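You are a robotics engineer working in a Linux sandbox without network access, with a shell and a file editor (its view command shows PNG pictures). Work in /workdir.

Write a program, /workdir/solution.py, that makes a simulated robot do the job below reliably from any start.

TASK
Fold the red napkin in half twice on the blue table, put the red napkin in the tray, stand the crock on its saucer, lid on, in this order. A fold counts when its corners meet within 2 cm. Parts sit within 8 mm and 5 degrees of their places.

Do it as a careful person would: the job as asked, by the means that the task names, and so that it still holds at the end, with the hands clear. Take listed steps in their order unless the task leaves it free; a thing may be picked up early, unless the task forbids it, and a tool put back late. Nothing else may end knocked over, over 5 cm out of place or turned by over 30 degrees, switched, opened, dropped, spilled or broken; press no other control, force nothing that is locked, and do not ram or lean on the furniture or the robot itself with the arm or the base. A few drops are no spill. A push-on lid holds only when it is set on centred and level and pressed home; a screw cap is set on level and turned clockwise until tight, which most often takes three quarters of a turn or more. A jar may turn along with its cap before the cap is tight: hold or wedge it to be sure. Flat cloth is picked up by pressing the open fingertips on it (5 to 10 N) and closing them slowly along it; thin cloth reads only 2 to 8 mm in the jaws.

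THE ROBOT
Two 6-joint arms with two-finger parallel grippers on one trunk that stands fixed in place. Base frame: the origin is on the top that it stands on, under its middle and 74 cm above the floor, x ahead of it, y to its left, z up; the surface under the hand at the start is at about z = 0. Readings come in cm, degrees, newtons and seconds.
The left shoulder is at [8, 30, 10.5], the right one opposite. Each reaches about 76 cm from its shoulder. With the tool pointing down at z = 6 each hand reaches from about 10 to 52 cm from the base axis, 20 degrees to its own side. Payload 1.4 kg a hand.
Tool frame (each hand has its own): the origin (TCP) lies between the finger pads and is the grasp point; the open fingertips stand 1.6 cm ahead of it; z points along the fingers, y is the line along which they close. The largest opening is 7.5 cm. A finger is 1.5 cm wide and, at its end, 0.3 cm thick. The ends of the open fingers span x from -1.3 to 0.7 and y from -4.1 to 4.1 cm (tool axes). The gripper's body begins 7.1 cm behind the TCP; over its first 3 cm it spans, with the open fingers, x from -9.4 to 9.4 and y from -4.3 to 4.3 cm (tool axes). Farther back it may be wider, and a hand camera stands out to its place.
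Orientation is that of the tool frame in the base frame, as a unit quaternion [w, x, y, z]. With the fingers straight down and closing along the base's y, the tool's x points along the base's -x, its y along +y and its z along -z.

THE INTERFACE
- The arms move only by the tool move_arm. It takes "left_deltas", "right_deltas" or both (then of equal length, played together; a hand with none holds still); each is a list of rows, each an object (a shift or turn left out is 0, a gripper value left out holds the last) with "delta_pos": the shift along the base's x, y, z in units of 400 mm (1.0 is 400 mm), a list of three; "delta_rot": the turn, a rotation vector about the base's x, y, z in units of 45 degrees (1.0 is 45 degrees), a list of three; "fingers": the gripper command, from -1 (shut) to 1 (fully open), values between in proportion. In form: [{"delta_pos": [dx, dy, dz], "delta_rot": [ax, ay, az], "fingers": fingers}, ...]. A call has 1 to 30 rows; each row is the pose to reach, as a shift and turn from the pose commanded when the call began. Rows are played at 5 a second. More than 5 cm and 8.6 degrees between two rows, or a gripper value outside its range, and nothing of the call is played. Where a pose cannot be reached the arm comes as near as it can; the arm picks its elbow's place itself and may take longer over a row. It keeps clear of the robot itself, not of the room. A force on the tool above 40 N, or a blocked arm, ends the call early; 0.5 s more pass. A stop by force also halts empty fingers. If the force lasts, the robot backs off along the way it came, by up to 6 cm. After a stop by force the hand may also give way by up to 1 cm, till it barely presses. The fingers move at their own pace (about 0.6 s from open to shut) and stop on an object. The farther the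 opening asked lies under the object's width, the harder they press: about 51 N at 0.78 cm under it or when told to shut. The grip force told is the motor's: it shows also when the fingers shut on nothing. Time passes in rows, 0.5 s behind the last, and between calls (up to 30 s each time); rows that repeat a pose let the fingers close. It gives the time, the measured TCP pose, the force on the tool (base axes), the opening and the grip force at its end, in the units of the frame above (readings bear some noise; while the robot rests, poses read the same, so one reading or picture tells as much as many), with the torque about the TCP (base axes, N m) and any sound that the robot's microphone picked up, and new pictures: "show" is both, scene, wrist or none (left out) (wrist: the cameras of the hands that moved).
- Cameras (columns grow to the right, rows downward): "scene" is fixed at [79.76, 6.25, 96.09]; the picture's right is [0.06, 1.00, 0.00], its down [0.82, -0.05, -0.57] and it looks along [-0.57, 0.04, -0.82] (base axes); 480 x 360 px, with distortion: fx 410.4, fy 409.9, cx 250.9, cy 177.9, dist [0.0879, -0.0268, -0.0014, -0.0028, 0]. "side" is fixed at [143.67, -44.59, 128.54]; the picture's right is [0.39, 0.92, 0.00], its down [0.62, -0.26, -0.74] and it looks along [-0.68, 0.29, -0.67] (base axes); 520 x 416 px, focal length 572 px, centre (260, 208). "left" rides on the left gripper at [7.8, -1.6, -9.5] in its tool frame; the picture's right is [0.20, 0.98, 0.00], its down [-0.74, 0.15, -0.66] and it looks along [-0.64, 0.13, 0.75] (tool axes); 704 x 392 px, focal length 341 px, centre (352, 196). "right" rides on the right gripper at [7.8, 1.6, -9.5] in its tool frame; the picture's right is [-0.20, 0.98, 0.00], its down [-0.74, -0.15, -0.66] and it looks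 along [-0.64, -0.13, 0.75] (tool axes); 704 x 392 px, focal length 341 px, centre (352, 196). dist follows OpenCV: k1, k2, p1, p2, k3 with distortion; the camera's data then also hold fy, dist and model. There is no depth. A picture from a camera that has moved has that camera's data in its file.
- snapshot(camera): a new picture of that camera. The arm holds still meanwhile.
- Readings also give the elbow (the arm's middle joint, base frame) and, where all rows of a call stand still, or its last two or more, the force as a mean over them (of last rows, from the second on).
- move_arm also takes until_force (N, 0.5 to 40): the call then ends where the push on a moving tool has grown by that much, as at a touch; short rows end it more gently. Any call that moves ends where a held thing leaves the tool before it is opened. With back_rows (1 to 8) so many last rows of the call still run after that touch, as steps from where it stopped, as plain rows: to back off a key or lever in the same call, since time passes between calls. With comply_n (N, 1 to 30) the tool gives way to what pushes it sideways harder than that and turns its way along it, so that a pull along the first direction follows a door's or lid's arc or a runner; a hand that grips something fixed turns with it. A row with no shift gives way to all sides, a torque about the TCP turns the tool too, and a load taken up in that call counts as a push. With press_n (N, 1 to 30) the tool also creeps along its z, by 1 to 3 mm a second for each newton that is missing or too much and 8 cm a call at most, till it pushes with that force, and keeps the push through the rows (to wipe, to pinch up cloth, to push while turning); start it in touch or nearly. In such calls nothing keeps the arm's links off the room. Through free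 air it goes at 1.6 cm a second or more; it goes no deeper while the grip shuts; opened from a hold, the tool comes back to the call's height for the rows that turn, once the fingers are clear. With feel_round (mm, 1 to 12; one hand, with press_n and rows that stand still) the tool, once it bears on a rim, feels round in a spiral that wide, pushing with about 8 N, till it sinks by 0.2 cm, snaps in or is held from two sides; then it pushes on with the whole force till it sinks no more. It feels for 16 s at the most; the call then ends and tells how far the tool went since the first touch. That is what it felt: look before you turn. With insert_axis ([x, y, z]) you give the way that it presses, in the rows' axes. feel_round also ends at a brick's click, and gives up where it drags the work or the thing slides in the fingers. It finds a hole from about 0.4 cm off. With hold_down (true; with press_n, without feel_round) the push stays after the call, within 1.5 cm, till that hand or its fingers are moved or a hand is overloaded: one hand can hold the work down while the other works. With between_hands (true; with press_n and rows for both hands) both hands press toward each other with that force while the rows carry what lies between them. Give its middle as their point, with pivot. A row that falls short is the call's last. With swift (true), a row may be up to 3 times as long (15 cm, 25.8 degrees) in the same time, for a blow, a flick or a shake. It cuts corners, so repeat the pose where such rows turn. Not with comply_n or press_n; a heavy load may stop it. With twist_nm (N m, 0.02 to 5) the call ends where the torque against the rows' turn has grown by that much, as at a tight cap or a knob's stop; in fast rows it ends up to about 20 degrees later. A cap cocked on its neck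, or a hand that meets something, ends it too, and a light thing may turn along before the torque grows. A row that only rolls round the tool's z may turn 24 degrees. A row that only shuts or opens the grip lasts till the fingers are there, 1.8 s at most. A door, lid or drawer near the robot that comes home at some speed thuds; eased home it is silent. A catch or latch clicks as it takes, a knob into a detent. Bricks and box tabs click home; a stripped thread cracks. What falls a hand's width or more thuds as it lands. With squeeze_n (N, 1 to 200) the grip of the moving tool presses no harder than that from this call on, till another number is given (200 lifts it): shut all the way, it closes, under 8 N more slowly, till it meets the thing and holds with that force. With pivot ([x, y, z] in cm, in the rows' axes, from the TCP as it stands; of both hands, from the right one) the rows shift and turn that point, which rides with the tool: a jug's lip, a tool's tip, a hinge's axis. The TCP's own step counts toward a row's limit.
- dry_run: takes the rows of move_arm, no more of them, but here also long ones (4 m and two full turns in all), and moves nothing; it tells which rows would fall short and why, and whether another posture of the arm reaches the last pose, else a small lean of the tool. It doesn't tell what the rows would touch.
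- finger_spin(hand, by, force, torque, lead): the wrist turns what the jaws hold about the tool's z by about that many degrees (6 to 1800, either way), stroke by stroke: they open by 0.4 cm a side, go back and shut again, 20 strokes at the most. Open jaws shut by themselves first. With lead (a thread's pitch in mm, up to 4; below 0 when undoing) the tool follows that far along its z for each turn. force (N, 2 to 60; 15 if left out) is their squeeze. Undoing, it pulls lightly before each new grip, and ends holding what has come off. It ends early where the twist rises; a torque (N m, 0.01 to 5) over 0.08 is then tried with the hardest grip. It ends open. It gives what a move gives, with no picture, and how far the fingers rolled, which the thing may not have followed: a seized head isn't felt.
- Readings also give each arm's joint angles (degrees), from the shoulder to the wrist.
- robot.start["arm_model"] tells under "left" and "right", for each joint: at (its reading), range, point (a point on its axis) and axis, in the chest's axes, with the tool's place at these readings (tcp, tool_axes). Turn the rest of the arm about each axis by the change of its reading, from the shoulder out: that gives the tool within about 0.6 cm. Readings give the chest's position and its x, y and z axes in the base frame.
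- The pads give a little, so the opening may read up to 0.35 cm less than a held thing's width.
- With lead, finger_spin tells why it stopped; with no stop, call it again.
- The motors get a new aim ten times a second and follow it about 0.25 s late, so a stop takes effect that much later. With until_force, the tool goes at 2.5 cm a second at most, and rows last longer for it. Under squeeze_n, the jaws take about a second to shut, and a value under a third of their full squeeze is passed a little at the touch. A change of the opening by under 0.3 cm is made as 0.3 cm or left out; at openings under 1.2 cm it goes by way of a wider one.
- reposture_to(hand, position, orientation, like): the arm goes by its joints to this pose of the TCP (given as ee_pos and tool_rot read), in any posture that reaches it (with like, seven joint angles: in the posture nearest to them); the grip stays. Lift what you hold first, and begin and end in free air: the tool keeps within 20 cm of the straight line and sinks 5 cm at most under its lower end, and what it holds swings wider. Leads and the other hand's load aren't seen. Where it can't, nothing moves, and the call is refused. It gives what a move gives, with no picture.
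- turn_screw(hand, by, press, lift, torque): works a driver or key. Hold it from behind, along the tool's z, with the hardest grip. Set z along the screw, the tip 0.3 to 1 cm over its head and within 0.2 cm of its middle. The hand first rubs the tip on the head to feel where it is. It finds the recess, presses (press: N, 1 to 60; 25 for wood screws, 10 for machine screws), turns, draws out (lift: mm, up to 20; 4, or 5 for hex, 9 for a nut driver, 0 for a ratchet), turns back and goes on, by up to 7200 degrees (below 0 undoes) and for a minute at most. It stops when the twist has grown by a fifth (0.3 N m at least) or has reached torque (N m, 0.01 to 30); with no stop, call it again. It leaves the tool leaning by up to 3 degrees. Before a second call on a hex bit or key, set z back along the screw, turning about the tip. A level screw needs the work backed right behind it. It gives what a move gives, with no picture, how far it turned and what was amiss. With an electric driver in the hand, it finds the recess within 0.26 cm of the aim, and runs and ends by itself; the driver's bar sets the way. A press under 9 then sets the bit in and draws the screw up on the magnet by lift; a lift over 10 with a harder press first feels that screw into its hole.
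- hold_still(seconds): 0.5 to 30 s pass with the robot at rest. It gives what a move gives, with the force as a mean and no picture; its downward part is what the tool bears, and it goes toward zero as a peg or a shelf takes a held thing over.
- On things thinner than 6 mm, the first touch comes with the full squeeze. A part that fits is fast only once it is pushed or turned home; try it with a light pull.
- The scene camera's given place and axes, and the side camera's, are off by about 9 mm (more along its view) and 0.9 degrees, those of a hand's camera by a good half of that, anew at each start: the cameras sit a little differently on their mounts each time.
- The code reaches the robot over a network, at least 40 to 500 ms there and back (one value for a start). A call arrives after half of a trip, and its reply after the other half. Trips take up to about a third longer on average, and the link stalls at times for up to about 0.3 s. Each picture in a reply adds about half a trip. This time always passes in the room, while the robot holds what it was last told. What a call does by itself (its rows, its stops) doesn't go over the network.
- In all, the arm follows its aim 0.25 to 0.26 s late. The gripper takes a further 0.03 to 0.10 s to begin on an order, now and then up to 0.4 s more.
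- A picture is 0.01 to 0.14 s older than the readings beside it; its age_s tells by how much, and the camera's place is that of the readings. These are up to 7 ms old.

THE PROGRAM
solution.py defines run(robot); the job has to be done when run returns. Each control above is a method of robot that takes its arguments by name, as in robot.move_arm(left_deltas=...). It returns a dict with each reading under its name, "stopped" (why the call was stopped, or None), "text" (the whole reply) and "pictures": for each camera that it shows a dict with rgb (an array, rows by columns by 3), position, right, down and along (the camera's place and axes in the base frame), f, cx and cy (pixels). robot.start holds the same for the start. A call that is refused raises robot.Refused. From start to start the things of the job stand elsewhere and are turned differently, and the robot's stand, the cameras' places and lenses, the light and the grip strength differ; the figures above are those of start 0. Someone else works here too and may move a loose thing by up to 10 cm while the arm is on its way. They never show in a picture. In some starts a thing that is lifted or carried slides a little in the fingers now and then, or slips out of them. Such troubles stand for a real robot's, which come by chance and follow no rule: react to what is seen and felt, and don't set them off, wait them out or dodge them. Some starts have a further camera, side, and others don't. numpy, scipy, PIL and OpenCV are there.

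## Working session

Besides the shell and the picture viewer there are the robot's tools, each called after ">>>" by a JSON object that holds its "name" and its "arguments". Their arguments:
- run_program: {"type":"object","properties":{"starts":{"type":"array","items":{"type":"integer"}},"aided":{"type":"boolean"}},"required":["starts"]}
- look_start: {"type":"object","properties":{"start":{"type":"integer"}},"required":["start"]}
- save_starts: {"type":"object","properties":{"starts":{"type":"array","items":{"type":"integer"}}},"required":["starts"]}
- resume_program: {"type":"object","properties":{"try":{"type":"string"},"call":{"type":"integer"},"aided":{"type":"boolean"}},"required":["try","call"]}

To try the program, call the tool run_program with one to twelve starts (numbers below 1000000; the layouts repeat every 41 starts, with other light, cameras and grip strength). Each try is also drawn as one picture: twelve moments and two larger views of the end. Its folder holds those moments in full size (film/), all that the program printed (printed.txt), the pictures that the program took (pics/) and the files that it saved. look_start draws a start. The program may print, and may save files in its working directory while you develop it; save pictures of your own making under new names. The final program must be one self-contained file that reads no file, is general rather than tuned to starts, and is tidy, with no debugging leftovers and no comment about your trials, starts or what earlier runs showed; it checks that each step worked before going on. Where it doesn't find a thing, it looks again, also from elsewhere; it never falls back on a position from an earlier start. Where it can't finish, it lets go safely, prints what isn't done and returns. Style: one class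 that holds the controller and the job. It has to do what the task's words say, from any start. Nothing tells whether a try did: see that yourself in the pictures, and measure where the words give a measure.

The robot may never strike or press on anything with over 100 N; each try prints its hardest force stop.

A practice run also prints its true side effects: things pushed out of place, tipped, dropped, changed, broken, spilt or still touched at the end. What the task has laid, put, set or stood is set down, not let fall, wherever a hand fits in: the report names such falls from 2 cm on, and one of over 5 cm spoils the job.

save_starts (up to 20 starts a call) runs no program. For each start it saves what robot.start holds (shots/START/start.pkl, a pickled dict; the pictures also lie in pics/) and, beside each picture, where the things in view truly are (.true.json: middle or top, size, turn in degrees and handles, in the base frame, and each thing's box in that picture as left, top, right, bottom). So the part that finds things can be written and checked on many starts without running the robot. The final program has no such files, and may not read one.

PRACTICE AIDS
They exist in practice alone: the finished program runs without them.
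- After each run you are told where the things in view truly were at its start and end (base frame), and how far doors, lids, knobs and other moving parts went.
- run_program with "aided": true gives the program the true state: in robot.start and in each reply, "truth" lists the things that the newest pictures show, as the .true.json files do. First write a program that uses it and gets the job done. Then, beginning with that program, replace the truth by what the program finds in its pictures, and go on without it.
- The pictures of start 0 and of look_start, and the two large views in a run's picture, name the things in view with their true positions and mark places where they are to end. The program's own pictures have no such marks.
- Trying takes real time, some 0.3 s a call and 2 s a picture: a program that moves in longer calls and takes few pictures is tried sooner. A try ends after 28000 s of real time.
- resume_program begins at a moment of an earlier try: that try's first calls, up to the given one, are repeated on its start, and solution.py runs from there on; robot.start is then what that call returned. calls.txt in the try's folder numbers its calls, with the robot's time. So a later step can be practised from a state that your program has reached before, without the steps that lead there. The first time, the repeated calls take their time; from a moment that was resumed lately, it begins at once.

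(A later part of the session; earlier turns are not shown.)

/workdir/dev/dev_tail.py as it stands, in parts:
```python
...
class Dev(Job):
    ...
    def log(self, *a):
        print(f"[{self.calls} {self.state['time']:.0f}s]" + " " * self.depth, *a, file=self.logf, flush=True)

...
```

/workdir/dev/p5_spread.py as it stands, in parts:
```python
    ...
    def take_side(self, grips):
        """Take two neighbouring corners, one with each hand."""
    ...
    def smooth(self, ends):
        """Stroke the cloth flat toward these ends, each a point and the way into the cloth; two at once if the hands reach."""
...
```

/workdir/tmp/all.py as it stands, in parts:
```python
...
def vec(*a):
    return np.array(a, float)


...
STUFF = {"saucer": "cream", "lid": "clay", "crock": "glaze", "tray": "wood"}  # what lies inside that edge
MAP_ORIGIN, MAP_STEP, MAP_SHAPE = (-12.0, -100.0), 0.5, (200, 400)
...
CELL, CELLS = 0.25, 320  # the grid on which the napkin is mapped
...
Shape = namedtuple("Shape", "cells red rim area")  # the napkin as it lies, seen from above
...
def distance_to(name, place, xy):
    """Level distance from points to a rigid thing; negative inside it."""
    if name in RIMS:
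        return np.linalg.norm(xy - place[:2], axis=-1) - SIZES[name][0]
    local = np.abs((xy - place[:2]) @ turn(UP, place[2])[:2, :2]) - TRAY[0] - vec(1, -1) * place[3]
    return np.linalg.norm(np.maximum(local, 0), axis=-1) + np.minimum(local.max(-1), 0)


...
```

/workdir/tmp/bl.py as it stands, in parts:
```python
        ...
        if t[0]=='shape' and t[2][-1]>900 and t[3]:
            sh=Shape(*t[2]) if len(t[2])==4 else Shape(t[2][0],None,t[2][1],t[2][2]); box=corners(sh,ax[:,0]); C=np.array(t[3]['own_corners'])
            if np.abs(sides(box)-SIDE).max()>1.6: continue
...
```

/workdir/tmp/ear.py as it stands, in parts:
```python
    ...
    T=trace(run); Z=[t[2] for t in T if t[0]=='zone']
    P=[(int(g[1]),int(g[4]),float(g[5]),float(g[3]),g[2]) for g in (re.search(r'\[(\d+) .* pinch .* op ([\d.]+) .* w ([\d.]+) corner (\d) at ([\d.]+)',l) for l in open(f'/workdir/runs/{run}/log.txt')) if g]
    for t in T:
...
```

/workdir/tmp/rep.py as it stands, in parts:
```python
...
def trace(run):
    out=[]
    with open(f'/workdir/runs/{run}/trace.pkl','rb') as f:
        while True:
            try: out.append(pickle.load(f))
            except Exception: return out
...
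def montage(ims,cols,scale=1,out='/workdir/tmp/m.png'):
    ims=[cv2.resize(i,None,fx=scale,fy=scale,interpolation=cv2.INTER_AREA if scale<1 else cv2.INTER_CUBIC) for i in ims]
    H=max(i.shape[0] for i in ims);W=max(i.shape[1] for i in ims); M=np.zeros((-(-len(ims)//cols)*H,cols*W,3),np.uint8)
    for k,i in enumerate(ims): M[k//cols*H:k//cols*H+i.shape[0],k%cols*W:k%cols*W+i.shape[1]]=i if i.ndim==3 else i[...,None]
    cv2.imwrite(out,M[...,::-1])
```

```bash
cd /workdir; cat > tmp/sp.sh <<'EOF'
#!/bin/bash
# sp.sh RUNGLOB [from,to]: course of the spreading
for d in runs/$1; do echo "== $d"; grep "map area\|> take_side\|> shove\|> smooth\|> open_out\|> draw_out\|< lay_out\| X \|> fold_once\|> spread\|pinch " $d/log.txt | sed 's/\[[0-9]* \([0-9]*\)s\]/\1/; s/ y \[.*\] w / w /; s/ at \[.*\] op/ op/; s/  */ /g; s/map area/A/; s/box \[.*\]\] sides/s/; s/\([0-9]\.[0-9]\)[0-9]*/\1/g; s/> take_side.*/TS/; s/> smooth ()//; s/> smooth.*/SM/; s/> shove .*\]\] /SHOVE /; s/blunt/b/; s/ragged/r/; s/pinch \(.\)[a-z]* \[\([0-9]*\)\.., \(-*[0-9]*\)\..\] op ... w/P\1 \2,\3/; s/corner /c/; s/\[ /[/g; s/ \]/]/g; s/< lay_out/LAY/; s/> //' | sed -n "${2:-1,200}p" | awk 'NF>1{ if ($2=="A") printf "\n%s", $0; else {$1=""; printf " |%s", $0} }' ; echo; done
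EOF
chmod +x tmp/sp.sh; tmp/sp.sh 061_start1912 1,110;  tmp/sp.sh 061_start1918 1,110
```

```text
== runs/061_start1912
 | spread
28 A 205 s [22.6 15.8 13.4 11.8] b [2.2 3.8 0.7 0.0] r 2.6 | draw_out shape205 | Pl 37,10 0.0 c1 at 3.4
46 A 172 s [16.4 13.1 16.5 11.4] b [1.4 1.0 1.2 0.8] r 4.0 | Pl 40,1 0.0 c0 at 4.0
60 A 230 s [18.2 17.9 21.7 10.5] b [0.9 1.1 4.1 0.1] r 3.4 | Pl 27,-10 0.0 c3 at 5.8
76 A 150 s [6.9 15.4 15.3 14.6] b [0.5 0.4 1.3 1.5] r 1.6 | Pl 34,-6 0.2 c3 at 1.9
97 A 475 s [7.2 42.8 25.6 36.5] b [0.1 0.7 14.8 2.0] r 7.2 | Pr 45,-4 0.1 c1 at 1.6 | open_out | LAY 39.0
124 A 408 s [24.4 36.4 9.9 38.5] b [12.2 0.9 6.0 0.1] r 6.8 | Pl 36,9 0.0 c2 at 0.4
137 A 387 s [19.1 30.8 14.3 28.1] b [1.1 2.6 8.1 2.9] r 5.9 | Pl 35,8 0.2 c2 at 1.9 | LAY 28.1
162 A 732 s [24.7 31.7 25.8 30.5] b [3.9 0.8 3.7 0.5] r 3.8 | Pl 44,-8 0.0 c0 at 6.3
177 A 564 s [25.4 26.9 25.4 28.1] b [1.8 1.3 2.5 0.4] r 10.1 | Pl 44,-9 0.2 c0 at 1.2 | LAY 25.3
206 A 544 s [23.8 26.2 21.6 22.4] b [0.1 2.9 0.7 1.5] r 2.2 | Pl 43,-1 0.2 c2 at 4.1 | LAY 28.2
236 A 465 s [15.6 31.1 17.6 28.6] b [1.9 3.1 2.5 1.3] r 2.5
244 A 501 s [15.0 33.4 19.2 31.2] b [1.7 1.5 1.6 3.7] r 2.8 | draw_out shape501 | Pl 21,-10 0.2 c1 at 0.7
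270 A 438 s [33.7 47.0 12.8 32.4] b [0.6 22.6 1.0 4.0] r 8.1 | Pr 40,-2 0.2 c3 at 2.3 | open_out | LAY 35.4
296 A 402 s [17.0 29.3 16.1 30.6] b [3.8 7.5 1.2 2.1] r 4.9 | Pl 30,7 0.1 c0 at 0.1 | LAY 26.0
324 A 321 s [14.1 27.6 16.1 29.4] b [0.8 1.7 4.7 7.5] r 4.8 | Pl 28,16 0.2 c0 at 3.5 | LAY 36.3
352 A 302 s [19.3 30.4 12.4 25.0] b [4.0 1.6 7.4 0.6] r 5.3 | Pl 32,7 0.1 c0 at 1.7 | LAY 26.3
380 A 572 s [24. 31.4 24.3 31.7] b [0.7 0.7 10.4 4.1] r 8.7
390 A 601 s [23.7 24.1 22.5 31.2] b [1.0 1.1 1.9 3.6] r 2.0 | draw_out shape601 | Pl 30,-14 0.1 c2 at 2.3
412 A 437 s [10.1 39.3 16.2 41.7] b [5.0 1.8 4.5 2.6] r 4.9 | Pr 44,-7 0.1 c0 at 0.5 | open_out | LAY 40.3
438 A 400 s [12.5 38.5 25.0 32.8] b [7.6 0.4 6.3 11.3] r 7.1 | Pl 36,3 0.1 c1 at 1.1 | LAY 25.9
465 A 332 s [30.8 22.3 30.4 10.1] b [5.7 10.1 0.4 0.5] r 6.4 | Pl 43,17 0.1 c2 at 2.6 | LAY 40.0
494 A 433 s [20.0 31.9 21.4 32.5] b [1.4 13.7 0.2 2.7] r 9.8 | Pl 37,0 0.2 c3 at 1.7 | LAY 26.6
521 A 478 s [25.0 24.1 15.5 25.3] b [0.9 1.1 2.4 0.5] r 1.7
532 A 506 s [24.4 24.8 16.2 25.4] b [0.9 0.6 0.7 0.5] r 1.3 | draw_out shape506 | Pl 42,14 0.1 c2 at 0.4
558 A 342 s [9.6 40.0 13.0 41.4] b [0.8 0.2 3.7 6.2] r 4.7 | Pr 36,-11 0.1 c0 at 1.7 | open_out | LAY 41.6
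585 A 509 s [32.3 25.8 20.0 26.2] b [2.0 3.4 5.4 0.8] r 4.8 | Pl 40,-0 0.2 c3 at 0.7 | LAY 26.7
617 A 669 s [24.3 28.4 23.6 31.2] b [1. 0.1 6.2 1.3] r 4.0
627 A 692 s [24.1 28.8 22.1 31.9] b [0.9 0.3 1.4 1.2] r 1.1 | TS | Pr 38,-11 0.1 c1 at 1.4 | Pl 43,17 0.1 c2 at 0.5 | LAY 30.6
657 A 996 s [31.6 31.5 31.4 31.7] b [1.1 0.4 0.4 0.4] r 0.5 | SM
680 A 982 s [31.1 31.5 31.5 31.5] b [0.4 0.6 0.7 0.5] r 0.4 | fold_once [[53.9, 19.4], [22.7, 19.4], [22.3, -12.1], [53.9, -12.1]] {r:([23.5, -10.8] [0.7, 0.7]) l:([23.7, 18.1] [0.7, -0.7])} | TS | Pr 23,-10 0.1 c1 at 0.2 | Pl 23,18 0.2 c2 at 1.7 | SHOVE [-14.0, -14.0]
732 A 502 s [16.2 32.1 15.5 31.5] b [0.5 1.1 0.1 1.1] r 0.6 | SM | SM
757 A 494 s [15.8 31.8 15.4 31.3] b [0.2 1.3 0.5 0.8] r 0.9 | SM
776 A 501 s [15.7 31.8 15.7 31.7] b [0.1 0.8 0.3 0.8] r 0.6 | Pr 31,6 0.7 c3 at 5.6 | SM | SM
818 A 252 s [15.8 15.7 16.1 15.7] b [0.2 0.4 0.3 1.0] r 0.5 | Pl 24,-10 0.2 c3 at 5.5
850 A 223 s [13.9 12.8 16.5 17.3] b [0.3 0.5 0.8 1.8] r 0.9 | SM
862 A 231 s [14.5 13.4 16.3 17.1] b [0.3 0.1 0.7 1.7] r 0.9 | SM
872 A 232 s [14.9 13.6 16.3 16.5] b [0.5 0.1 0.8 1.5] r 0.8 | X to_tray the napkin's corners do not meet | spread
880 A 249 s [15.5 14.1 16.8 17.1] b [0.3 0.1 0.6 1.7] r 0.9 | draw_out shape249 | Pl 41,31 0.0 c2 at 5.3
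896 A 242 s [16.9 14.5 15.4 18.6] b [1.7 1.4 3.4 1.6] r 2.5
== runs/061_start1918
 | spread
32 A 207 s [19.5 16.1 16.9 9.7] b [2.2 2.9 1.0 0.1] r 4.2 | draw_out shape207 | Pl 33,27 0.1 c0 at 0.5
64 A 272 s [13.2 22.3 20.9 25.2] b [1.7 2.3 2.6 7.6] r 3.2 | Pr 38,-20 0.3 c0 at 1.4
91 A 405 s [13.1 47.4 6.6 48.6] b [5.2 0.4 2.8 0.1] r 3.0 | Pl 31,-7 0.2 c2 at 3.1 | open_out | LAY 36.7
119 A 408 s [13.5 33.4 25.5 32.8] b [0.8 8.6 1.3 6.1] r 7.2 | Pr 39,-17 0.2 c1 at 1.1 | LAY 23.5
146 A 489 s [20.2 23.8 23.4 23.2] b [1.3 3.3 1.5 1.1] r 1.9 | Pr 41,-26 0.2 c0 at 1.3 | LAY 40.3
177 A 388 s [29.0 37.9 5.3 45.4] b [19.8 0.8 1.2 1.9] r 9.3 | Pr 38,-14 0.1 c3 at 0.7 | LAY 23.4
205 A 288 s [12.6 28.0 24.7 27.7] b [0.7 1.8 12.3 1.1] r 7.5
215 A 269 s [21.5 26.1 22.0 22.5] b [11.2 5.2 0.7 0.3] r 9.9 | draw_out shape269 | Pr 39,-28 0.1 c0 at 1.7
244 A 415 s [11.3 56.1 13.8 51.4] b [5.7 2.1 8.7 0.1] r 6.0 | Pl 36,-2 0.1 c2 at 1.9 | open_out | LAY 39.6
274 A 489 s [20.5 41.2 21.2 41.2] b [14.3 3.4 0.7 11.6] r 9.5 | Pr 38,-18 0.1 c1 at 0.7 | LAY 26.1
306 A 314 s [7.1 39.1 19.2 37.6] b [0.4 4.7 11.6 0.4] r 6.6 | Pr 38,-34 0.2 c0 at 3.7 | LAY 37.0
333 A 384 s [60.2 35.9 6.7 81.9] b [55.8 1.0 0.4 1.6] r 9.2 | Pr 35,-18 0.1 c1 at 2.8 | LAY 26.0
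361 A 655 s [26.4 29.5 24.8 24.4] b [0.1 2.3 0.3 1.9] r 2.3
372 A 640 s [25.9 28.3 24.1 24.3] b [0.9 1.0 0.5 1.7] r 1.5 | draw_out shape640 | Pr 43,-32 0.1 c0 at 1.5
403 A 459 s [26.8 45.7 2.0 60.9] b [16.1 1.2 1.3 0.2] r 6.3 | Pl 38,-4 0.1 c2 at 1.1 | open_out | LAY 42.4
430 A 393 s [19.3 40.9 15.3 42.5] b [16.7 1.2 0.4 9.2] r 8.0 | Pr 38,-17 0.1 c3 at 2.9 | LAY 29.2
464 A 772 s [25.6 30.7 25.4 30.4] b [1.1 0.6 0.0 1.9] r 1.0
476 A 786 s [31.3 30.4 31.5 30.7] b [0.6 2.2 7.2 1.4] r 7.1 | SHOVE [6.0, 2.0]
494 A 777 s [30.4 31.6 21.4 30.6] b [0.6 1.9 0.2 2.0] r 2.8 | SHOVE [-4.0, 0.0]
508 A 798 s [31.4 30.5 31.0 30.6] b [0.6 2.2 6.5 1.7] r 6.3 | TS | Pl 52,-8 0.0 c1 at 2.1 | Pr 46,-35 0.2 c0 at 0.4
531 A 641 s [30.0 32.2 23.7 29.3] b [1.5 2.1 0.1 12.0] r 9.3 | Pl 51,-9 0.1 c1 at 2.5 | LAY 29.4
568 A 940 s [29.0 30.5 31.0 32.8] b [1.3 1.2 1.8 0.5] r 1.5 | TS | Pl 22,-5 0.1 c1 at 1.7 | Pr 22,-32 0.1 c0 at 1.2 | LAY 27.9
611 A 978 s [30.4 31.5 31.1 31.8] b [0.1 2.7 1.6 0.8] r 1.4 | TS | Pl 50,-2 0.0 c2 at 3.3 | Pr 51,-32 0.1 c3 at 0.2
630 A 734 s [30.7 31.6 31.0 27.7] b [0.5 6.7 1.3 10.3] r 8.3 | Pl 52,-2 0.0 c2 at 1.8
646 A 703 s [28.9 35.6 30.9 27.3] b [0.7 9.5 1.8 10.8] r 8.6 | Pl 51,-3 0.1 c2 at 1.4 | LAY 31.7
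681 A 952 s [30.7 31.6 30.4 31.0] b [1.4 0.6 0.9 0.8] r 0.8 | SM
696 A 978 s [31.4 31.1 31.0 31.4] b [0.8 0.9 1. 0.8] r 1.6 | TS | Pl 24,-4 0.1 c2 at 1.3 | Pr 23,-32 0.1 c3 at 0.6 | LAY 29.4
733 A 968 s [30.6 32.1 30.6 31.1] b [0.8 0.3 1.0 1.1] r 0.6 | SM | SM
761 A 973 s [31.2 31.9 30.6 30.8] b [1. 0.3 0.7 0.6] r 0.6 | fold_once [[51.7, -5.8], [20.4, -5.3], [20.4, -37.2], [51.1, -36.6]] {l:([21.2, -6.3] [0.7, -0.7]) r:([21.5, -35.8] [0.7, 0.7])} | TS | Pl 21,-6 0.1 c2 at 0.9 | Pr 21,-35 0.1 c3 at 1.4 | SHOVE [0.0, 0.0]
792 A 488 s [15.5 32.1 15.5 30.8] b [0.5 0.6 0.5 0.9] r 0.6 | SM | SM
823 A 490 s [15.8 32.5 15.8 30.1] b [0.1 0.8 0.4 0.8] r 0.7 | SHOVE [-10.0, 2.0]
843 A 478 s [15.5 32.0 15.5 29.7] b [0.1 0.6 0.6 0.6] r 0.5 | Pr 32,-6 0.1 c2 at 5.9 | SM | SM
887 A 299 s [16.8 27.6 15.1 20.7] b [0.3 10.6 0.2 0.4] r 5.7 | X fold_again the napkin's corners do not meet | spread
894 A 300 s [16.0 24.2 15.3 21.3] b [1.2 8. 0.2 0.1] r 5.0 | draw_out shape300
```

```bash
cd /workdir; cat tmp/sv.py; echo ----; cat tmp/mp.py
```

```text
# sv.py RUNGLOB COLS PX [stage] : maps at each misfit with box, estimate and truth
exec(open('/workdir/tmp/rep.py').read())
ims=[]; px=int(sys.argv[3])
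for run in sorted(glob.glob('/workdir/runs/'+sys.argv[1])):
    run=run.split('/')[-1]; last=None
    for t in trace(run):
        if t[0]=='shape': last=Shape(*t[2])
        if t[0]=='ev' and t[2]=='misfit' and (len(sys.argv)<5 or t[3]['stage'] in sys.argv[4].split(',')):
            d=t[3]; box=d['box']; k=d['k']; span=24 if d['size'][0]<20 else 14; c=box.mean(0) if span==24 else box[k]+4*diagonal(box,k)
            if len(sys.argv)>5 and not (int(sys.argv[5])<=t[1]<=int(sys.argv[6])): continue
            n=int(span/CELL); im=np.full((n,n,3),(120,70,40),np.uint8); o=last.cells[0]+np.round((c-span/2-last.cells[0])/CELL)*CELL
            ij=np.round((last.cells-o)/CELL).astype(int); ok=((ij>=0)&(ij<n)).all(1); r=last.red[ok]; lo,hi=np.percentile(last.red,[3,97]); g=np.clip((hi-r)/(hi-lo),0,1)*220+20
            im[tuple(ij[ok].T)]=np.c_[g,g,np.full(len(g),240)]
            im=cv2.resize(im,(px,px),interpolation=cv2.INTER_LINEAR); P=lambda p:tuple(int(x) for x in (((p[:2]-o)/CELL+.5)*px/n)[::-1])
            cv2.polylines(im,[np.array([P(b) for b in box])],True,(0,255,255),1)
            for i,cc in enumerate(d['C']): cv2.circle(im,P(cc),3,(0,200,0),-1); cv2.putText(im,str(i),P(cc),0,.45,(0,0,0),1)
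            if d['found'] is not None: cv2.arrowedLine(im,P(d['found'][0]),P(d['found'][0]+d['found'][1]),(255,0,0),2)
            cv2.putText(im,f"{run[1:3]}_{run[9:]}:{t[1]}",(2,12),0,.45,(255,255,255),1); ims.append(im)
cols=int(sys.argv[2]); ims+=[np.zeros_like(ims[0])]*(-len(ims)%cols)
cv2.imwrite('/workdir/tmp/m.png',np.vstack([np.hstack(ims[i:i+cols]) for i in range(0,len(ims),cols)]))
----
# mp.py RUN COLS H name[:x0,y0,x1,y1] ... : montage of pictures (cropped), each scaled to height H
import cv2,numpy as np,glob,sys
d=glob.glob(f'/workdir/runs/{sys.argv[1]}*')[0]; cols,H=int(sys.argv[2]),int(sys.argv[3]); ims=[]
for a in sys.argv[4:]:
    n,*c=a.split(':'); im=cv2.imread(glob.glob(f'{d}/pics/{n}*.png')[0])
    if c: x0,y0,x1,y1=map(int,c[0].split(',')); im=im[y0:y1,x0:x1]
    im=cv2.resize(im,(im.shape[1]*H//im.shape[0],H),interpolation=cv2.INTER_CUBIC); cv2.putText(im,n,(3,14),0,0.5,(0,255,255),1); ims.append(im)
rows=[np.hstack(ims[i:i+cols]) for i in range(0,len(ims),cols)]; W=max(r.shape[1] for r in rows)
cv2.imwrite('/workdir/tmp/m.png',np.vstack([np.pad(r,((0,0),(0,W-r.shape[1]),(0,0))) for r in rows]))
```

```bash
cd /workdir; for s in 1903 1904; do tmp/sp.sh 061_start$s 1,130 | cut -c1-150; done
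```

```text
== runs/061_start1903
 | spread
57 A 205 s [19.3 14.8 16.1 15.9] b [5.3 0.2 0.5 0.8] r 5.7 | draw_out shape205 | Pl 29,35 0.0 c0 at 3.9
75 A 193 s [17.7 16.8 15.8 13.6] b [0.9 1.6 0.5 3.3] r 6.5 | Pl 29,37 0.1 c0 at 0.5
106 A 252 s [18.5 21.1 10.4 30.6] b [6.6 0.3 1.6 5.7] r 4.2 | Pr 34,-22 0.1 c0 at 0.8
132 A 367 s [21.6 23.0 13.7 33.3] b [8.7 0.2 0.1 4.1] r 3.7 | Pl 34,-1 0.2 c2 at 0.3 | open_out | LAY 41.4
160 A 331 s [1.6 44.3 22.2 36.6] b [0.3 1.4 4.9 6.3] r 5.5 | Pr 31,-18 0.1 c1 at 0.9 | LAY 28.0
189 A 351 s [18.1 37.3 17.3 37.3] b [0.6 11.4 11.0 0.3] r 8.5 | Pr 34,-29 0.2 c0 at 4.6 | LAY 38.3
217 A 420 s [15.9 30.9 25.2 27.9] b [0.4 11.2 2.1 0.3] r 8.5 | Pr 35,-17 0.1 c3 at 1.6 | LAY 28.5
247 A 684 s [19.6 27.9 28.3 29.9] b [0.2 0.4 0.8 1.5] r 1.5
259 A 713 s [20.9 27.2 27.5 31.7] b [0.8 0.2 0.5 1.4] r 2.0 | TS | Pl 37,-0 0.1 c1 at 0.9 | Pr 44,-28 0.1 c0 at 0.4 | LAY 29.4
292 A 971 s [30.8 31.1 31.5 31.0] b [0.0 1.2 0.8 0.5] r 0.6 | SM
315 A 987 s [31.3 31.9 31.3 31.1] b [0.1 0.7 0.6 0.3] r 0.4 | fold_once [[46.9, 1.5], [15.5, 1.5], [16.7, -30.4], [48.0, -29.6]] {l:([16.7, 0.2] [0.7,
365 A 519 s [17.1 32.1 16.3 30.1] b [0.2 0.9 0.9 0.3] r 0.7 | SM | SM
395 A 520 s [17.6 31.9 16.0 30.4] b [0.2 1. 1.0 0.3] r 0.8 | SM
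411 A 511 s [16.5 32.1 16.9 29.3] b [0.1 0.7 1.6 0.2] r 1.4 | SM
436 A 504 s [17.3 31.5 15.8 29.7] b [0.3 0.6 1.0 0.1] r 0.8 | X square_up the napkin's corners do not meet | spread
451 A 515 s [17.0 31.3 16.4 30.4] b [0.1 0.4 1.1 0.5] r 0.8 | draw_out shape515 | Pr 38,-27 0.0 c0 at 5.6
468 A 261 s [16.8 17.6 17.1 21.4] b [6.2 0.1 3.4 0.4] r 4.8 | Pr 38,-27 0.2 c0 at 1.3
494 A 256 s [12.6 23.9 15.0 21.4] b [0.5 1.1 3.6 4.2] r 4.1 | Pl 29,-10 0.1 c2 at 7.8 | open_out | LAY 28.7
524 A 351 s [14.6 26.1 13.7 30.7] b [0.2 2.7 1.4 4.9] r 2.4 | Pr 27,-22 0.1 c0 at 8.5 | LAY 27.5
556 A 345 s [24.7 26.0 16.0 27.2] b [12.3 1.2 0.7 4.6] r 5.5 | Pr 22,-24 0.1 c3 at 7.7 | LAY 25.6
585 A 320 s [16.0 24.1 14.2 25.2] b [4.4 0.6 1.1 3.0] r 2.6 | Pr 25,-23 0.1 c0 at 5.4 | LAY 27.7
616 A 294 s [12.0 29.0 16.1 24.5] b [0.8 4.6 2.2 4.5] r 4.7
627 A 296 s [14.0 31.4 11.8 23.9] b [0.8 4.4 1.1 0.1] r 2.0 | draw_out shape296 | Pr 21,0 0.1 c1 at 7.4
654 A 258 s [18.1 20.4 14.0 24.8] b [3.2 0.6 0.6 5.6] r 5.5 | Pl 37,-13 0.1 c0 at 2.1 | open_out | LAY 32.4
686 A 374 s [17.2 28.0 12.1 33.4] b [5.2 2.6 0.7 2.3] r 4.1 | Pr 23,-30 0.2 c1 at 1.9 | LAY 34.3
716 A 391 s [35.2 28.7 8.7 53.3] b [28.3 0.2 1.4 1.1] r 7.6 | Pr 25,-19 0.1 c1 at 10.6 | LAY 27.3
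746 A 511 s [24.6 30.8 13.5 28.8] b [3.3 3.4 1.8 1.7] r 2.4 | Pr 30,-21 0.0 c0 at 2.4
762 A 237 s [17.7 21.4 24.9 24.1] b [0.5 1.0 16.0 0.5] r 9.4 | Pr 26,-28 0.2 c1 at 4.6 | LAY 36.4
791 A 452 s [28.6 32.0 20.3 22.5] b [1.2 1.8 12.5 0.8] r 8.1
804 A 472 s [33.0 26.4 22.9 30.5] b [0.3 18.3 1.1 1.3] r 11.1 | draw_out shape472 | Pr 14,-0 0.1 c3 at 1.2
836 A 503 s [14.6 49.5 14.5 49.5] b [1.1 8.4 7.9 1.0] r 6.2 | Pl 41,-2 0.2 c1 at 0.5 | open_out | LAY 42.1
863 A 496 s [34.3 41.3 5.1 46.7] b [19.3 2.5 1.8 0.4] r 10.1 | Pr 36,-13 0.1 c0 at 1.9 | LAY 26.7
892 A 646 s [24.9 30.1 23.2 26.] b [0.2 3.8 1.0 0.3] r 3.1
== runs/061_start1904
 | spread
40 A 183 s [18.6 13.5 13.4 12.1] b [3.6 0.3 0.3 0.5] r 2.1 | draw_out shape183 | Pr 28,-28 0.2 c3 at 5.2
75 A 416 s [23.5 31.7 15.4 31.2] b [11.7 1.4 6.1 0.2] r 6.5 | Pl 28,-11 0.2 c1 at 0.4 | open_out | LAY 36.1
106 A 468 s [31.4 23.5 18.1 18.4] b [0.4 2.7 1.8 0.1] r 1.5 | Pr 37,-22 0.1 c0 at 1.6 | LAY 29.7
142 A 658 s [19.8 30.7 24.9 29.0] b [0.0 0.6 0.7 0.3] r 1.9
153 A 705 s [20.9 31.4 25.2 29.6] b [0.1 0.2 0.8 0.4] r 0.6 | SHOVE [-4.0, -6.0]
179 A 726 s [21.3 32.1 25.2 30.4] b [0.2 0.4 0.9 0.2] r 0.6 | SHOVE [4.0, 2.0]
195 A 733 s [21.8 30.9 25.2 31.1] b [0.4 0.2 1.1 0.4] r 0.9 | TS | Pl 39,-4 0.1 c2 at 0.5 | Pr 43,-33 0.2 c3 at 0.9 | LAY 30.5
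236 A 1034 s [33.5 31.8 32.8 31.1] b [0.1 0.2 1.9 2.5] r 1.8 | TS | Pl 20,-3 0.1 c2 at 1.0 | Pr 21,-32 0.2 c3 at 1.9 | LAY 27.8
270 A 1022 s [33.2 31.3 33.2 31.2] b [1.9 0.1 1.6 1.3] r 1.8 | Pl 46,-5 0.1 c1 at 5.1 | Pr 48,-34 0.1 c0 at 0.9 | open_out | LAY 31.5
319 A 729 s [23.6 31.4 23.7 31.6] b [0.9 0.6 2.9 1.5] r 1.7
335 A 750 s [24.0 32.0 23.1 31.6] b [0.4 0.6 0.2 1.4] r 1.0 | SHOVE [6.0, 0.0]
355 A 732 s [23.7 31.5 23.5 30.9] b [0.8 0.7 0.7 1.4] r 0.6 | TS | Pl 49,-3 0.1 c2 at 0.7 | Pr 47,-31 0.1 c3 at 0.5 | LAY 28.7
391 A 1027 s [32.8 31.8 33.2 31.5] b [1.7 0.8 1.8 1.4] r 1.9 | TS | Pl 22,-4 0.1 c2 at 1.4 | Pr 21,-33 0.2 c3 at 2.0 | LAY 30.8
433 A 988 s [31.2 31.4 31.2 31.6] b [0.3 0.3 1.8 1.1] r 1.3 | SM | SM
462 A 987 s [31.6 31.4 30.9 32.2] b [0.5 0.1 1.6 1.2] r 1.0 | SM
484 A 994 s [31.7 30.7 31.3 32.9] b [0.6 0.1 1.2 1.7] r 1.3 | SHOVE [4.0, 6.0]
507 A 986 s [31.5 30.2 30.7 33.1] b [1.1 0.1 1.2 0.6] r 0.9 | TS | Pl 49,-4 0.1 c1 at 1.3 | Pr 45,-34 0.0 c0 at 3.0
536 A 255 s [31.6 12.4 30.9 13.4] b [1.9 1.0 0.3 0.6] r 6.1 | Pr 21,-12 0.2 c2 at 9.2 | LAY 32.4
578 A 765 s [33.3 33.2 22.6 28.7] b [1.6 3.8 5.3 3.0] r 4.0 | Pl 47,-14 0.0 c0 at 2.3
597 A 736 s [32.9 32.8 22.3 28.9] b [1.7 3.3 5.8 3.9] r 4.4 | Pl 47,-15 0.0 c0 at 3.4
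614 A 723 s [33.4 33.0 22.2 28.4] b [2.5 3.5 5.9 3.6] r 4.4 | Pl 40,-12 0.1 c0 at 9.1 | Pr 22,-35 0.1 c2 at 5.4 | open_out | LAY 29.6
657 A 338 s [14.5 32.9 8.4 32.7] b [3.5 0.6 0.9 0.3] r 3.3 | Pr 25,-33 0.1 c2 at 1.2 | LAY 35.4
687 A 514 s [14.6 34.0 28.0 37.9] b [1.6 0.2 1.4 15.4] r 9.2 | Pr 39,-19 0.2 c3 at 2.1 | LAY 29.0
719 A 508 s [23.9 22.4 23.9 28.7] b [1.0 7.0 0.6 0.2] r 5.7 | Pr 38,-26 0.1 c2 at 1.5 | LAY 36.0
750 A 344 s [13.4 32.9 21.1 42.9] b [6.1 2.9 1.2 14.0] r 7.3 | X spread the napkin would not lie flat | spread
770 A 343 s [21.0 34.6 9.1 32.7] b [10.0 2.2 3.3 2.5] r 6.1 | draw_out shape343 | Pr 26,-32 0.1 c2 at 1.6
802 A 445 s [16.9 44.3 17.3 33.6] b [4.8 2.4 0.8 9.6] r 7.0 | Pl 33,-4 0.2 c0 at 6.0 | open_out | LAY 39.0
831 A 382 s [18.9 41.2 15.4 36.1] b [6.8 2.3 1.7 12.1] r 7.2 | Pr 36,-15 0.2 c3 at 2.1 | LAY 21.6
861 A 688 s [26.9 28.2 21.7 31.4] b [1.8 4.7 0.5 1.5] r 2.6
876 A 745 s [28.8 27.3 22.8 32.0] b [2.3 0.2 0.7 1.6] r 1.5 | SHOVE [-2.0, 4.0]
898 A 691 s [27.3 29.2 22.1 28.1] b [1.2 1. 0.6 0.3] r 1.1
```

```bash
cd /workdir; cat > tmp/sh.py <<'EOF'
# sh.py COLS PX RUN:a-b ... : maps in the course of a run (x up, y left), true corners and pinches
exec(open('/workdir/tmp/rep.py').read())
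import re
cols,px=int(sys.argv[1]),int(sys.argv[2]); ims=[]
for a in sys.argv[3:]:
    run,rng=a.split(':'); run=glob.glob(f'/workdir/runs/{run[:3]}_start{run[4:]}')[0].split('/')[-1]; lo,hi=map(int,rng.split('-'))
    L=open(f'/workdir/runs/{run}/log.txt').read().split('\n'); when={}; pin=[]
    for l in L:
        m=re.match(r'\[(\d+) (\d+)s\]',l)
        if m: when[int(m[1])]=int(m[2])
        m=re.match(r'\[(\d+) (\d+)s\] *pinch (\w)\w* \[(.*?), (.*?)\]',l)
        if m: pin.append((int(m[1]),m[3],vec(float(m[4]),float(m[5]))))
    T=trace(run); S=[t for t in T if t[0]=='shape']; Z=[t for t in T if t[0]=='zone'][0][2]; pl=[t for t in T if t[0]=='view'][-1][6]
    for n,t in enumerate(S):
        if not lo<=when.get(t[1],0)<=hi: continue
        sh=Shape(*t[2]); span=56; c=Z['middle'][:2]; N=int(span/CELL); im=np.full((N,N,3),(40,70,120),np.uint8)
        xy=c+span/2-np.indices((N,N)).transpose(1,2,0)*CELL
        im[ndimage.map_coordinates(Z['inside'],np.moveaxis((xy-MAP_ORIGIN)/MAP_STEP,-1,0),order=1,mode='nearest')<0]=(20,20,20)
        for k in STUFF: im[distance_to(k,pl[k],xy)<0]=(130,130,100)
        ij=np.round((c+span/2-sh.cells)/CELL+.01).astype(int); ok=((ij>=0)&(ij<N)).all(1); l_,h_=np.percentile(sh.red,[3,97]); g=np.clip((h_-sh.red[ok])/(h_-l_),0,1)*150+60
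        im[tuple(ij[ok].T)]=np.c_[np.full(len(g),240),g,g]
        im=cv2.resize(im,(px,px),interpolation=cv2.INTER_AREA if px<N else cv2.INTER_LINEAR); P=lambda p:tuple(int(x) for x in ((c+span/2-np.array(p[:2]))/span*px)[::-1])
        for i,cc in enumerate(t[3]['own_corners'] if t[3] else []): cv2.circle(im,P(cc),3,(0,255,0) if cc[2]<0.25 else (255,255,0),-1); cv2.putText(im,str(i),tuple(np.add(P(cc),(3,-3)).tolist()),0,.45,(0,255,255),1)
        nxt=S[n+1][1] if n+1<len(S) else 1e9
        for call,h,p in pin:
            if t[1]<call<=nxt: cv2.circle(im,P(p),7,(255,255,255),1)
        cv2.putText(im,f"{run[9:]}:{when.get(t[1])}",(2,12),0,.42,(255,255,255),1); ims.append(im)
montage(ims,cols)
EOF
rm -f tmp/m.png; timeout 300 python3 tmp/sh.py 8 200 061_1912:90-630 061_1918:85-470
```

```text
(no output)
```

View /workdir/tmp/m.png

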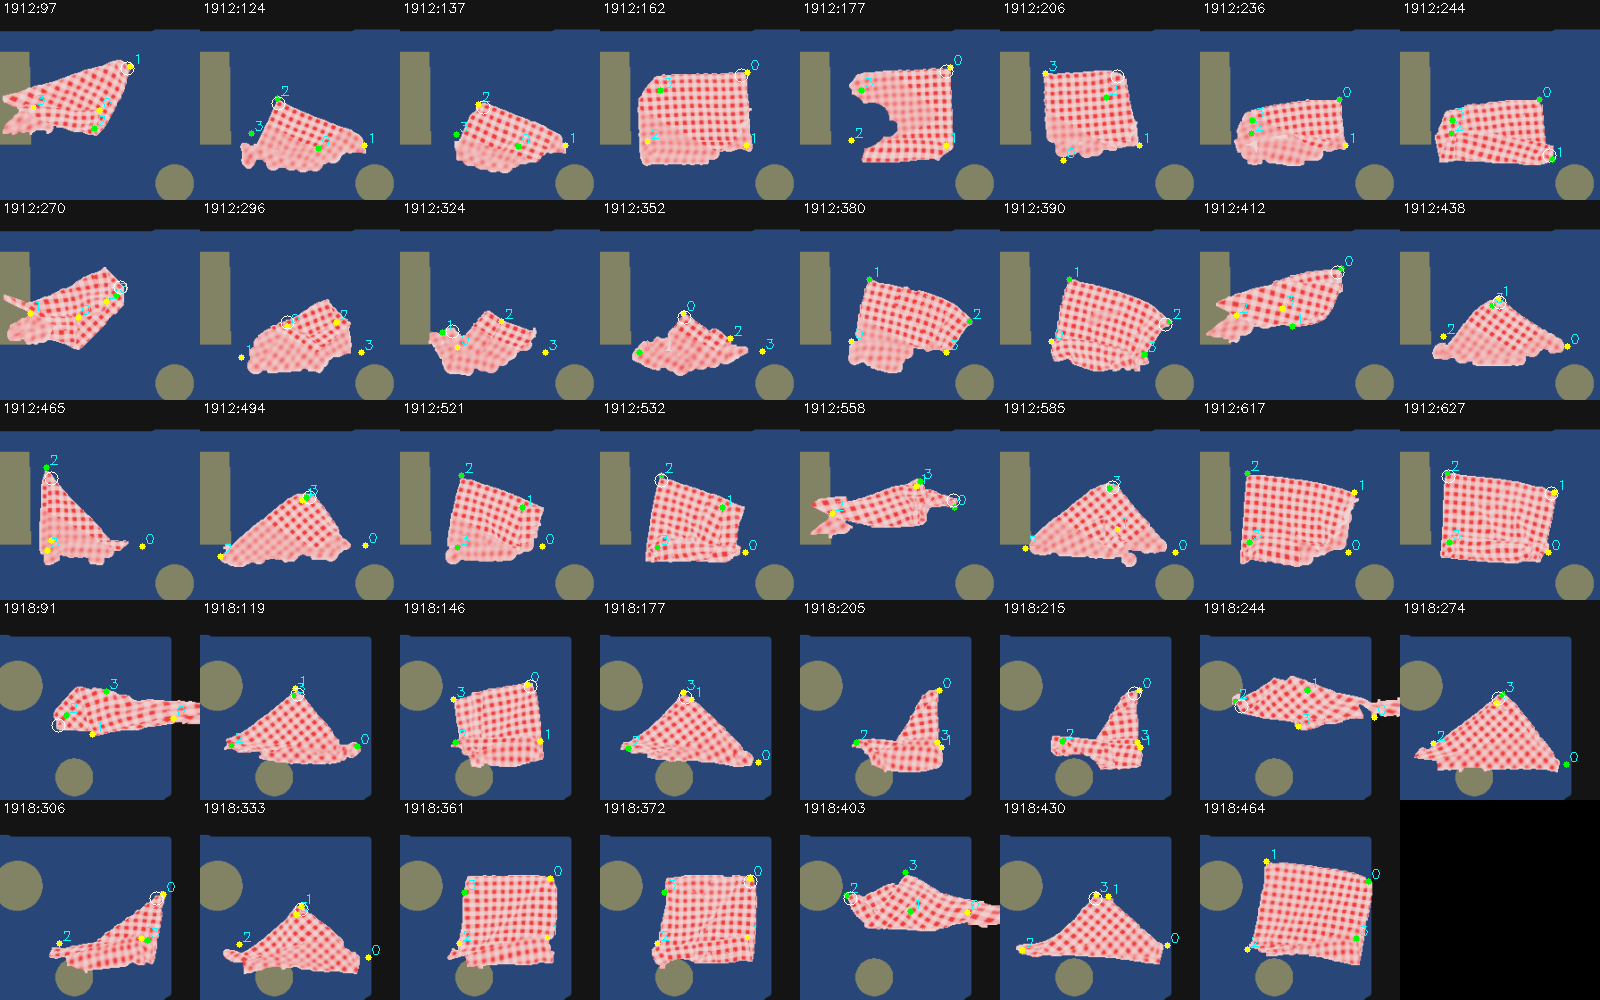

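```bash
cd /workdir; rm -f tmp/m.png; timeout 300 python3 tmp/sh.py 9 178 061_1904:100-760 061_1903:445-900 061_1892:390-900
```

```text
(no output)
```

View /workdir/tmp/m.png

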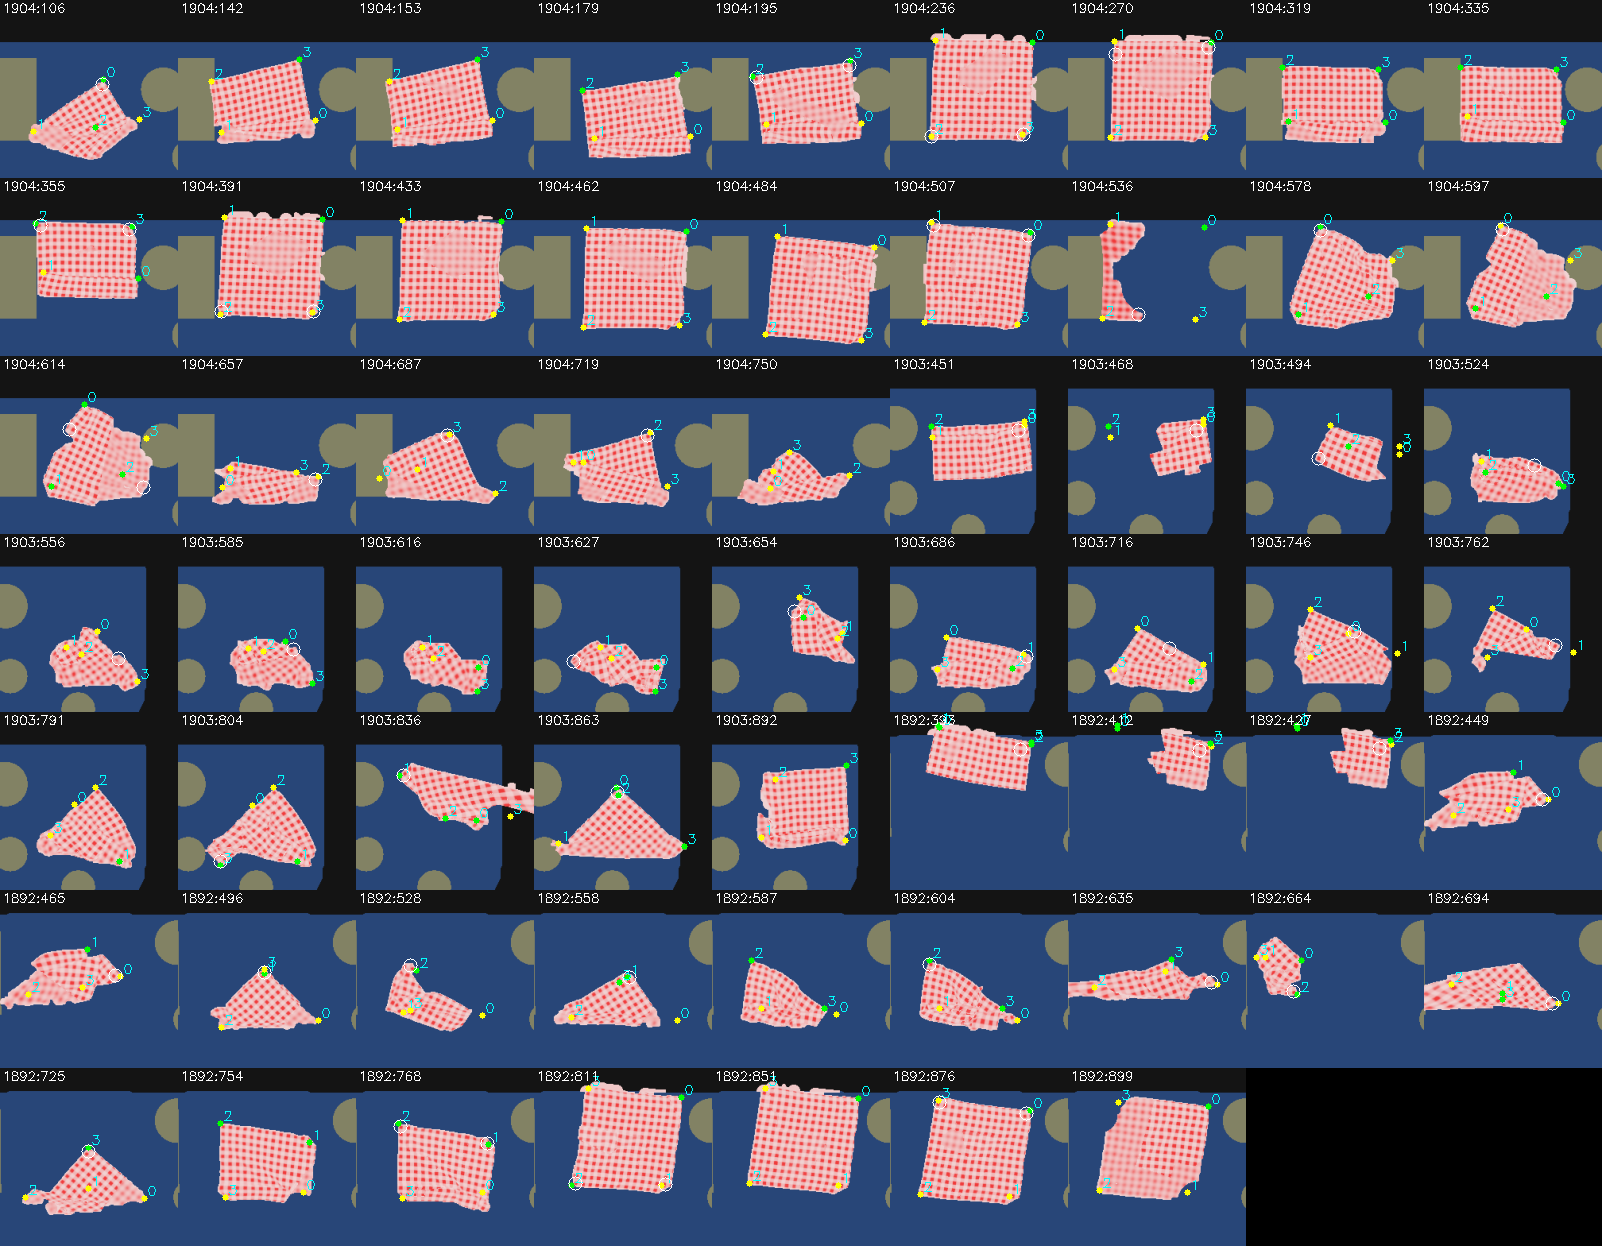

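```bash
cd /workdir; rm -f tmp/m.png; timeout 300 python3 tmp/sh.py 9 178 061_1898:60-640 061_1905:60-760; for s in 1898 1905; do tmp/sp.sh 061_start$s 1,125 | sed 's/ A \([0-9]*\) s.* r [0-9.]*/ A\1/' | tr '\n' ' ' | cut -c1-2600; echo; done
```

```text
== runs/061_start1898  | spread 31 A207 | draw_out shape207 | Pl 23,10 0.1 c2 at 1.4 55 A575 | Pr 30,-2 0.2 c0 at 6.2 | open_out | LAY 39.6 82 A569 | Pl 41,12 0.1 c3 at 0.3 | LAY 30.2 112 A469 | Pl 39,19 0.1 c2 at 1.4 | LAY 38.4 142 A291 | Pl 30,13 0.1 c3 at 1.5 | LAY 23.8 169 A367 175 A373 | draw_out shape373 | Pl 23,-0 0.1 c0 at 3.9 202 A401 | Pr 29,0 0.1 c2 at 1.1 | open_out | LAY 36.9 228 A463 | Pl 40,10 0.2 c3 at 2.2 | LAY 26.2 258 A654 265 A646 | SHOVE [4.0, -2.0] 282 A667 | SHOVE [8.0, 0.0] 303 A581 | draw_out shape581 | Pl 54,26 0.2 c0 at 1.6 331 A466 | Pr 32,-4 0.1 c2 at 2.6 | open_out | LAY 39.3 356 A516 | Pl 39,11 0.1 c3 at 0.5 | LAY 26.9 384 A776 391 A764 | SHOVE [-4.0, -2.0] 411 A775 | SHOVE [6.0, 0.0] 425 A781 | TS | Pr 46,-3 0.2 c3 at 2.0 | Pl 46,25 0.1 c0 at 1.1 | LAY 30.5 457 A961 | SM | SM 486 A954 | SM 505 A956 | SHOVE [4.0, 0.0] 522 A1008 | Pr 53,-4 0.1 c2 at 1.4 | Pl 52,27 0.0 c1 at 7.7 548 A862 | Pl 41,26 0.2 c0 at 12.0 | open_out | LAY 34.9 576 A528 | Pl 42,9 0.2 c3 at 1.9 | LAY 24.5 604 A652 | Pl 46,2 0.1 c1 at 1.2 | X lay_out the napkin slipped out of the fingers | X open_out the napkin slipped out of the fingers | X spread the napkin slipped out of the fingers | spread 633 A313 | draw_out shape313 | Pl 30,0 0.1 c2 at 1.2 660 A476 | Pr 51,-0 0.1 c0 at 2.0 677 A449 | Pr 52,-0 0.1 c0 at 2.0 692 A453 | Pr 52,0 0.1 c0 at 1.4 708 A475 | Pr 54,2 0.1 c0 at 0.8 | open_out | LAY 31.1 735 A244 | Pl 28,21 0.1 c2 at 9.1 | LAY 19.9 762 A416 | Pl 42,8 0.1 c1 at 3.0 | LAY 28.2 795 A550 | Pl 39,24 0.1 c2 at 0.4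 | LAY 41.0 823 A230 836 A298 | draw_out shape298 | Pl 21,-9 0.1 c0 at 1.9 865 A383 | Pr 37,-0 0.2 c2 at 2.8 | open_out | LAY 38.8 891 A303 

== runs/061_start1905  | spread 32 A265 | draw_out shape265 | Pl 13,-0 0.0 c3 at 2.1 52 A230 | Pl 11,0 0.1 c3 at 1.2 80 A593 | Pr 20,1 0.1 c1 at 1.0 | open_out | LAY 42.7 108 A522 | Pl 33,14 0.1 c2 at 0.3 | LAY 29.6 140 A664 153 A697 | SHOVE [4.0, -2.0] 170 A668 | TS | Pr 43,2 0.1 c0 at 0.8 | Pl 40,30 0.1 c3 at 1.2 | LAY 31.0 208 A995 | TS | Pr 18,2 0.1 c0 at 1.0 | Pl 18,30 0.1 c3 at 0.9 | LAY 29.4 240 A979 | SHOVE [-6.0, -2.0] 261 A977 | SM 279 A972 | SM 304 A951 | Pr 41,-0 0.1 c1 at 1.5 | Pl 37,27 0.1 c2 at 1.6 | open_out | LAY 30.4 349 A665 363 A667 | Pr 34,1 0.1 c0 at 1.0 | Pl 35,30 0.0 c3 at 3.5 387 A397 | Pl 20,30 0.1 c2 at 4.5 | open_out | LAY 36.9 414 A390 | Pl 28,23 0.1 c3 at 1.0 | LAY 30.2 448 A567 | Pl 33,16 0.1 c2 at 9.6 | LAY 30.4 481 A479 | Pl 28,20 0.1 c1 at 7.6 | LAY 34.6 516 A579 529 A577 | draw_out shape577 | Pl 16,-2 0.1 c0 at 0.7 560 A438 | Pr 38,1 0.1 c2 at 3.8 | open_out | LAY 40.5 586 A554 | Pl 35,17 0.1 c1 at 1.8 | LAY 32.5 625 A644 638 A664 652 A650 | SHOVE [-4.0, 4.0] 670 A649 | TS | Pr 29,3 0.1 c3 at 1.2 | Pl 35,31 0.1 c0 at 1.4 | LAY 31.0 706 A1008 | TS | Pr 19,1 0.1 c3 at 0.7 | Pl 17,30 0.0 c0 at 3.5 722 A1022 | Pl 18,29 0.0 c0 at 5.6 735 A1009 | Pl 19,28 0.2 c0 at 2.6 | LAY 31.3 | X spread the napkin would not lie flat | spread 776 A942 | Pr 44,6 0.1 c2 at 1.5 | Pl 44,33 0.1 c1 at 3.0 | open_out | LAY 28.0 818 A487 | Pl 30,30 0.1 c0 at 1.5 | LAY 38.6 846 A402 | Pl 24,18 0.2 c1 at 6.9 | LAY 26.1 877 A338 | Pl 25,26 0.2 c1 at 3.2 | LAY 23.8 
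```

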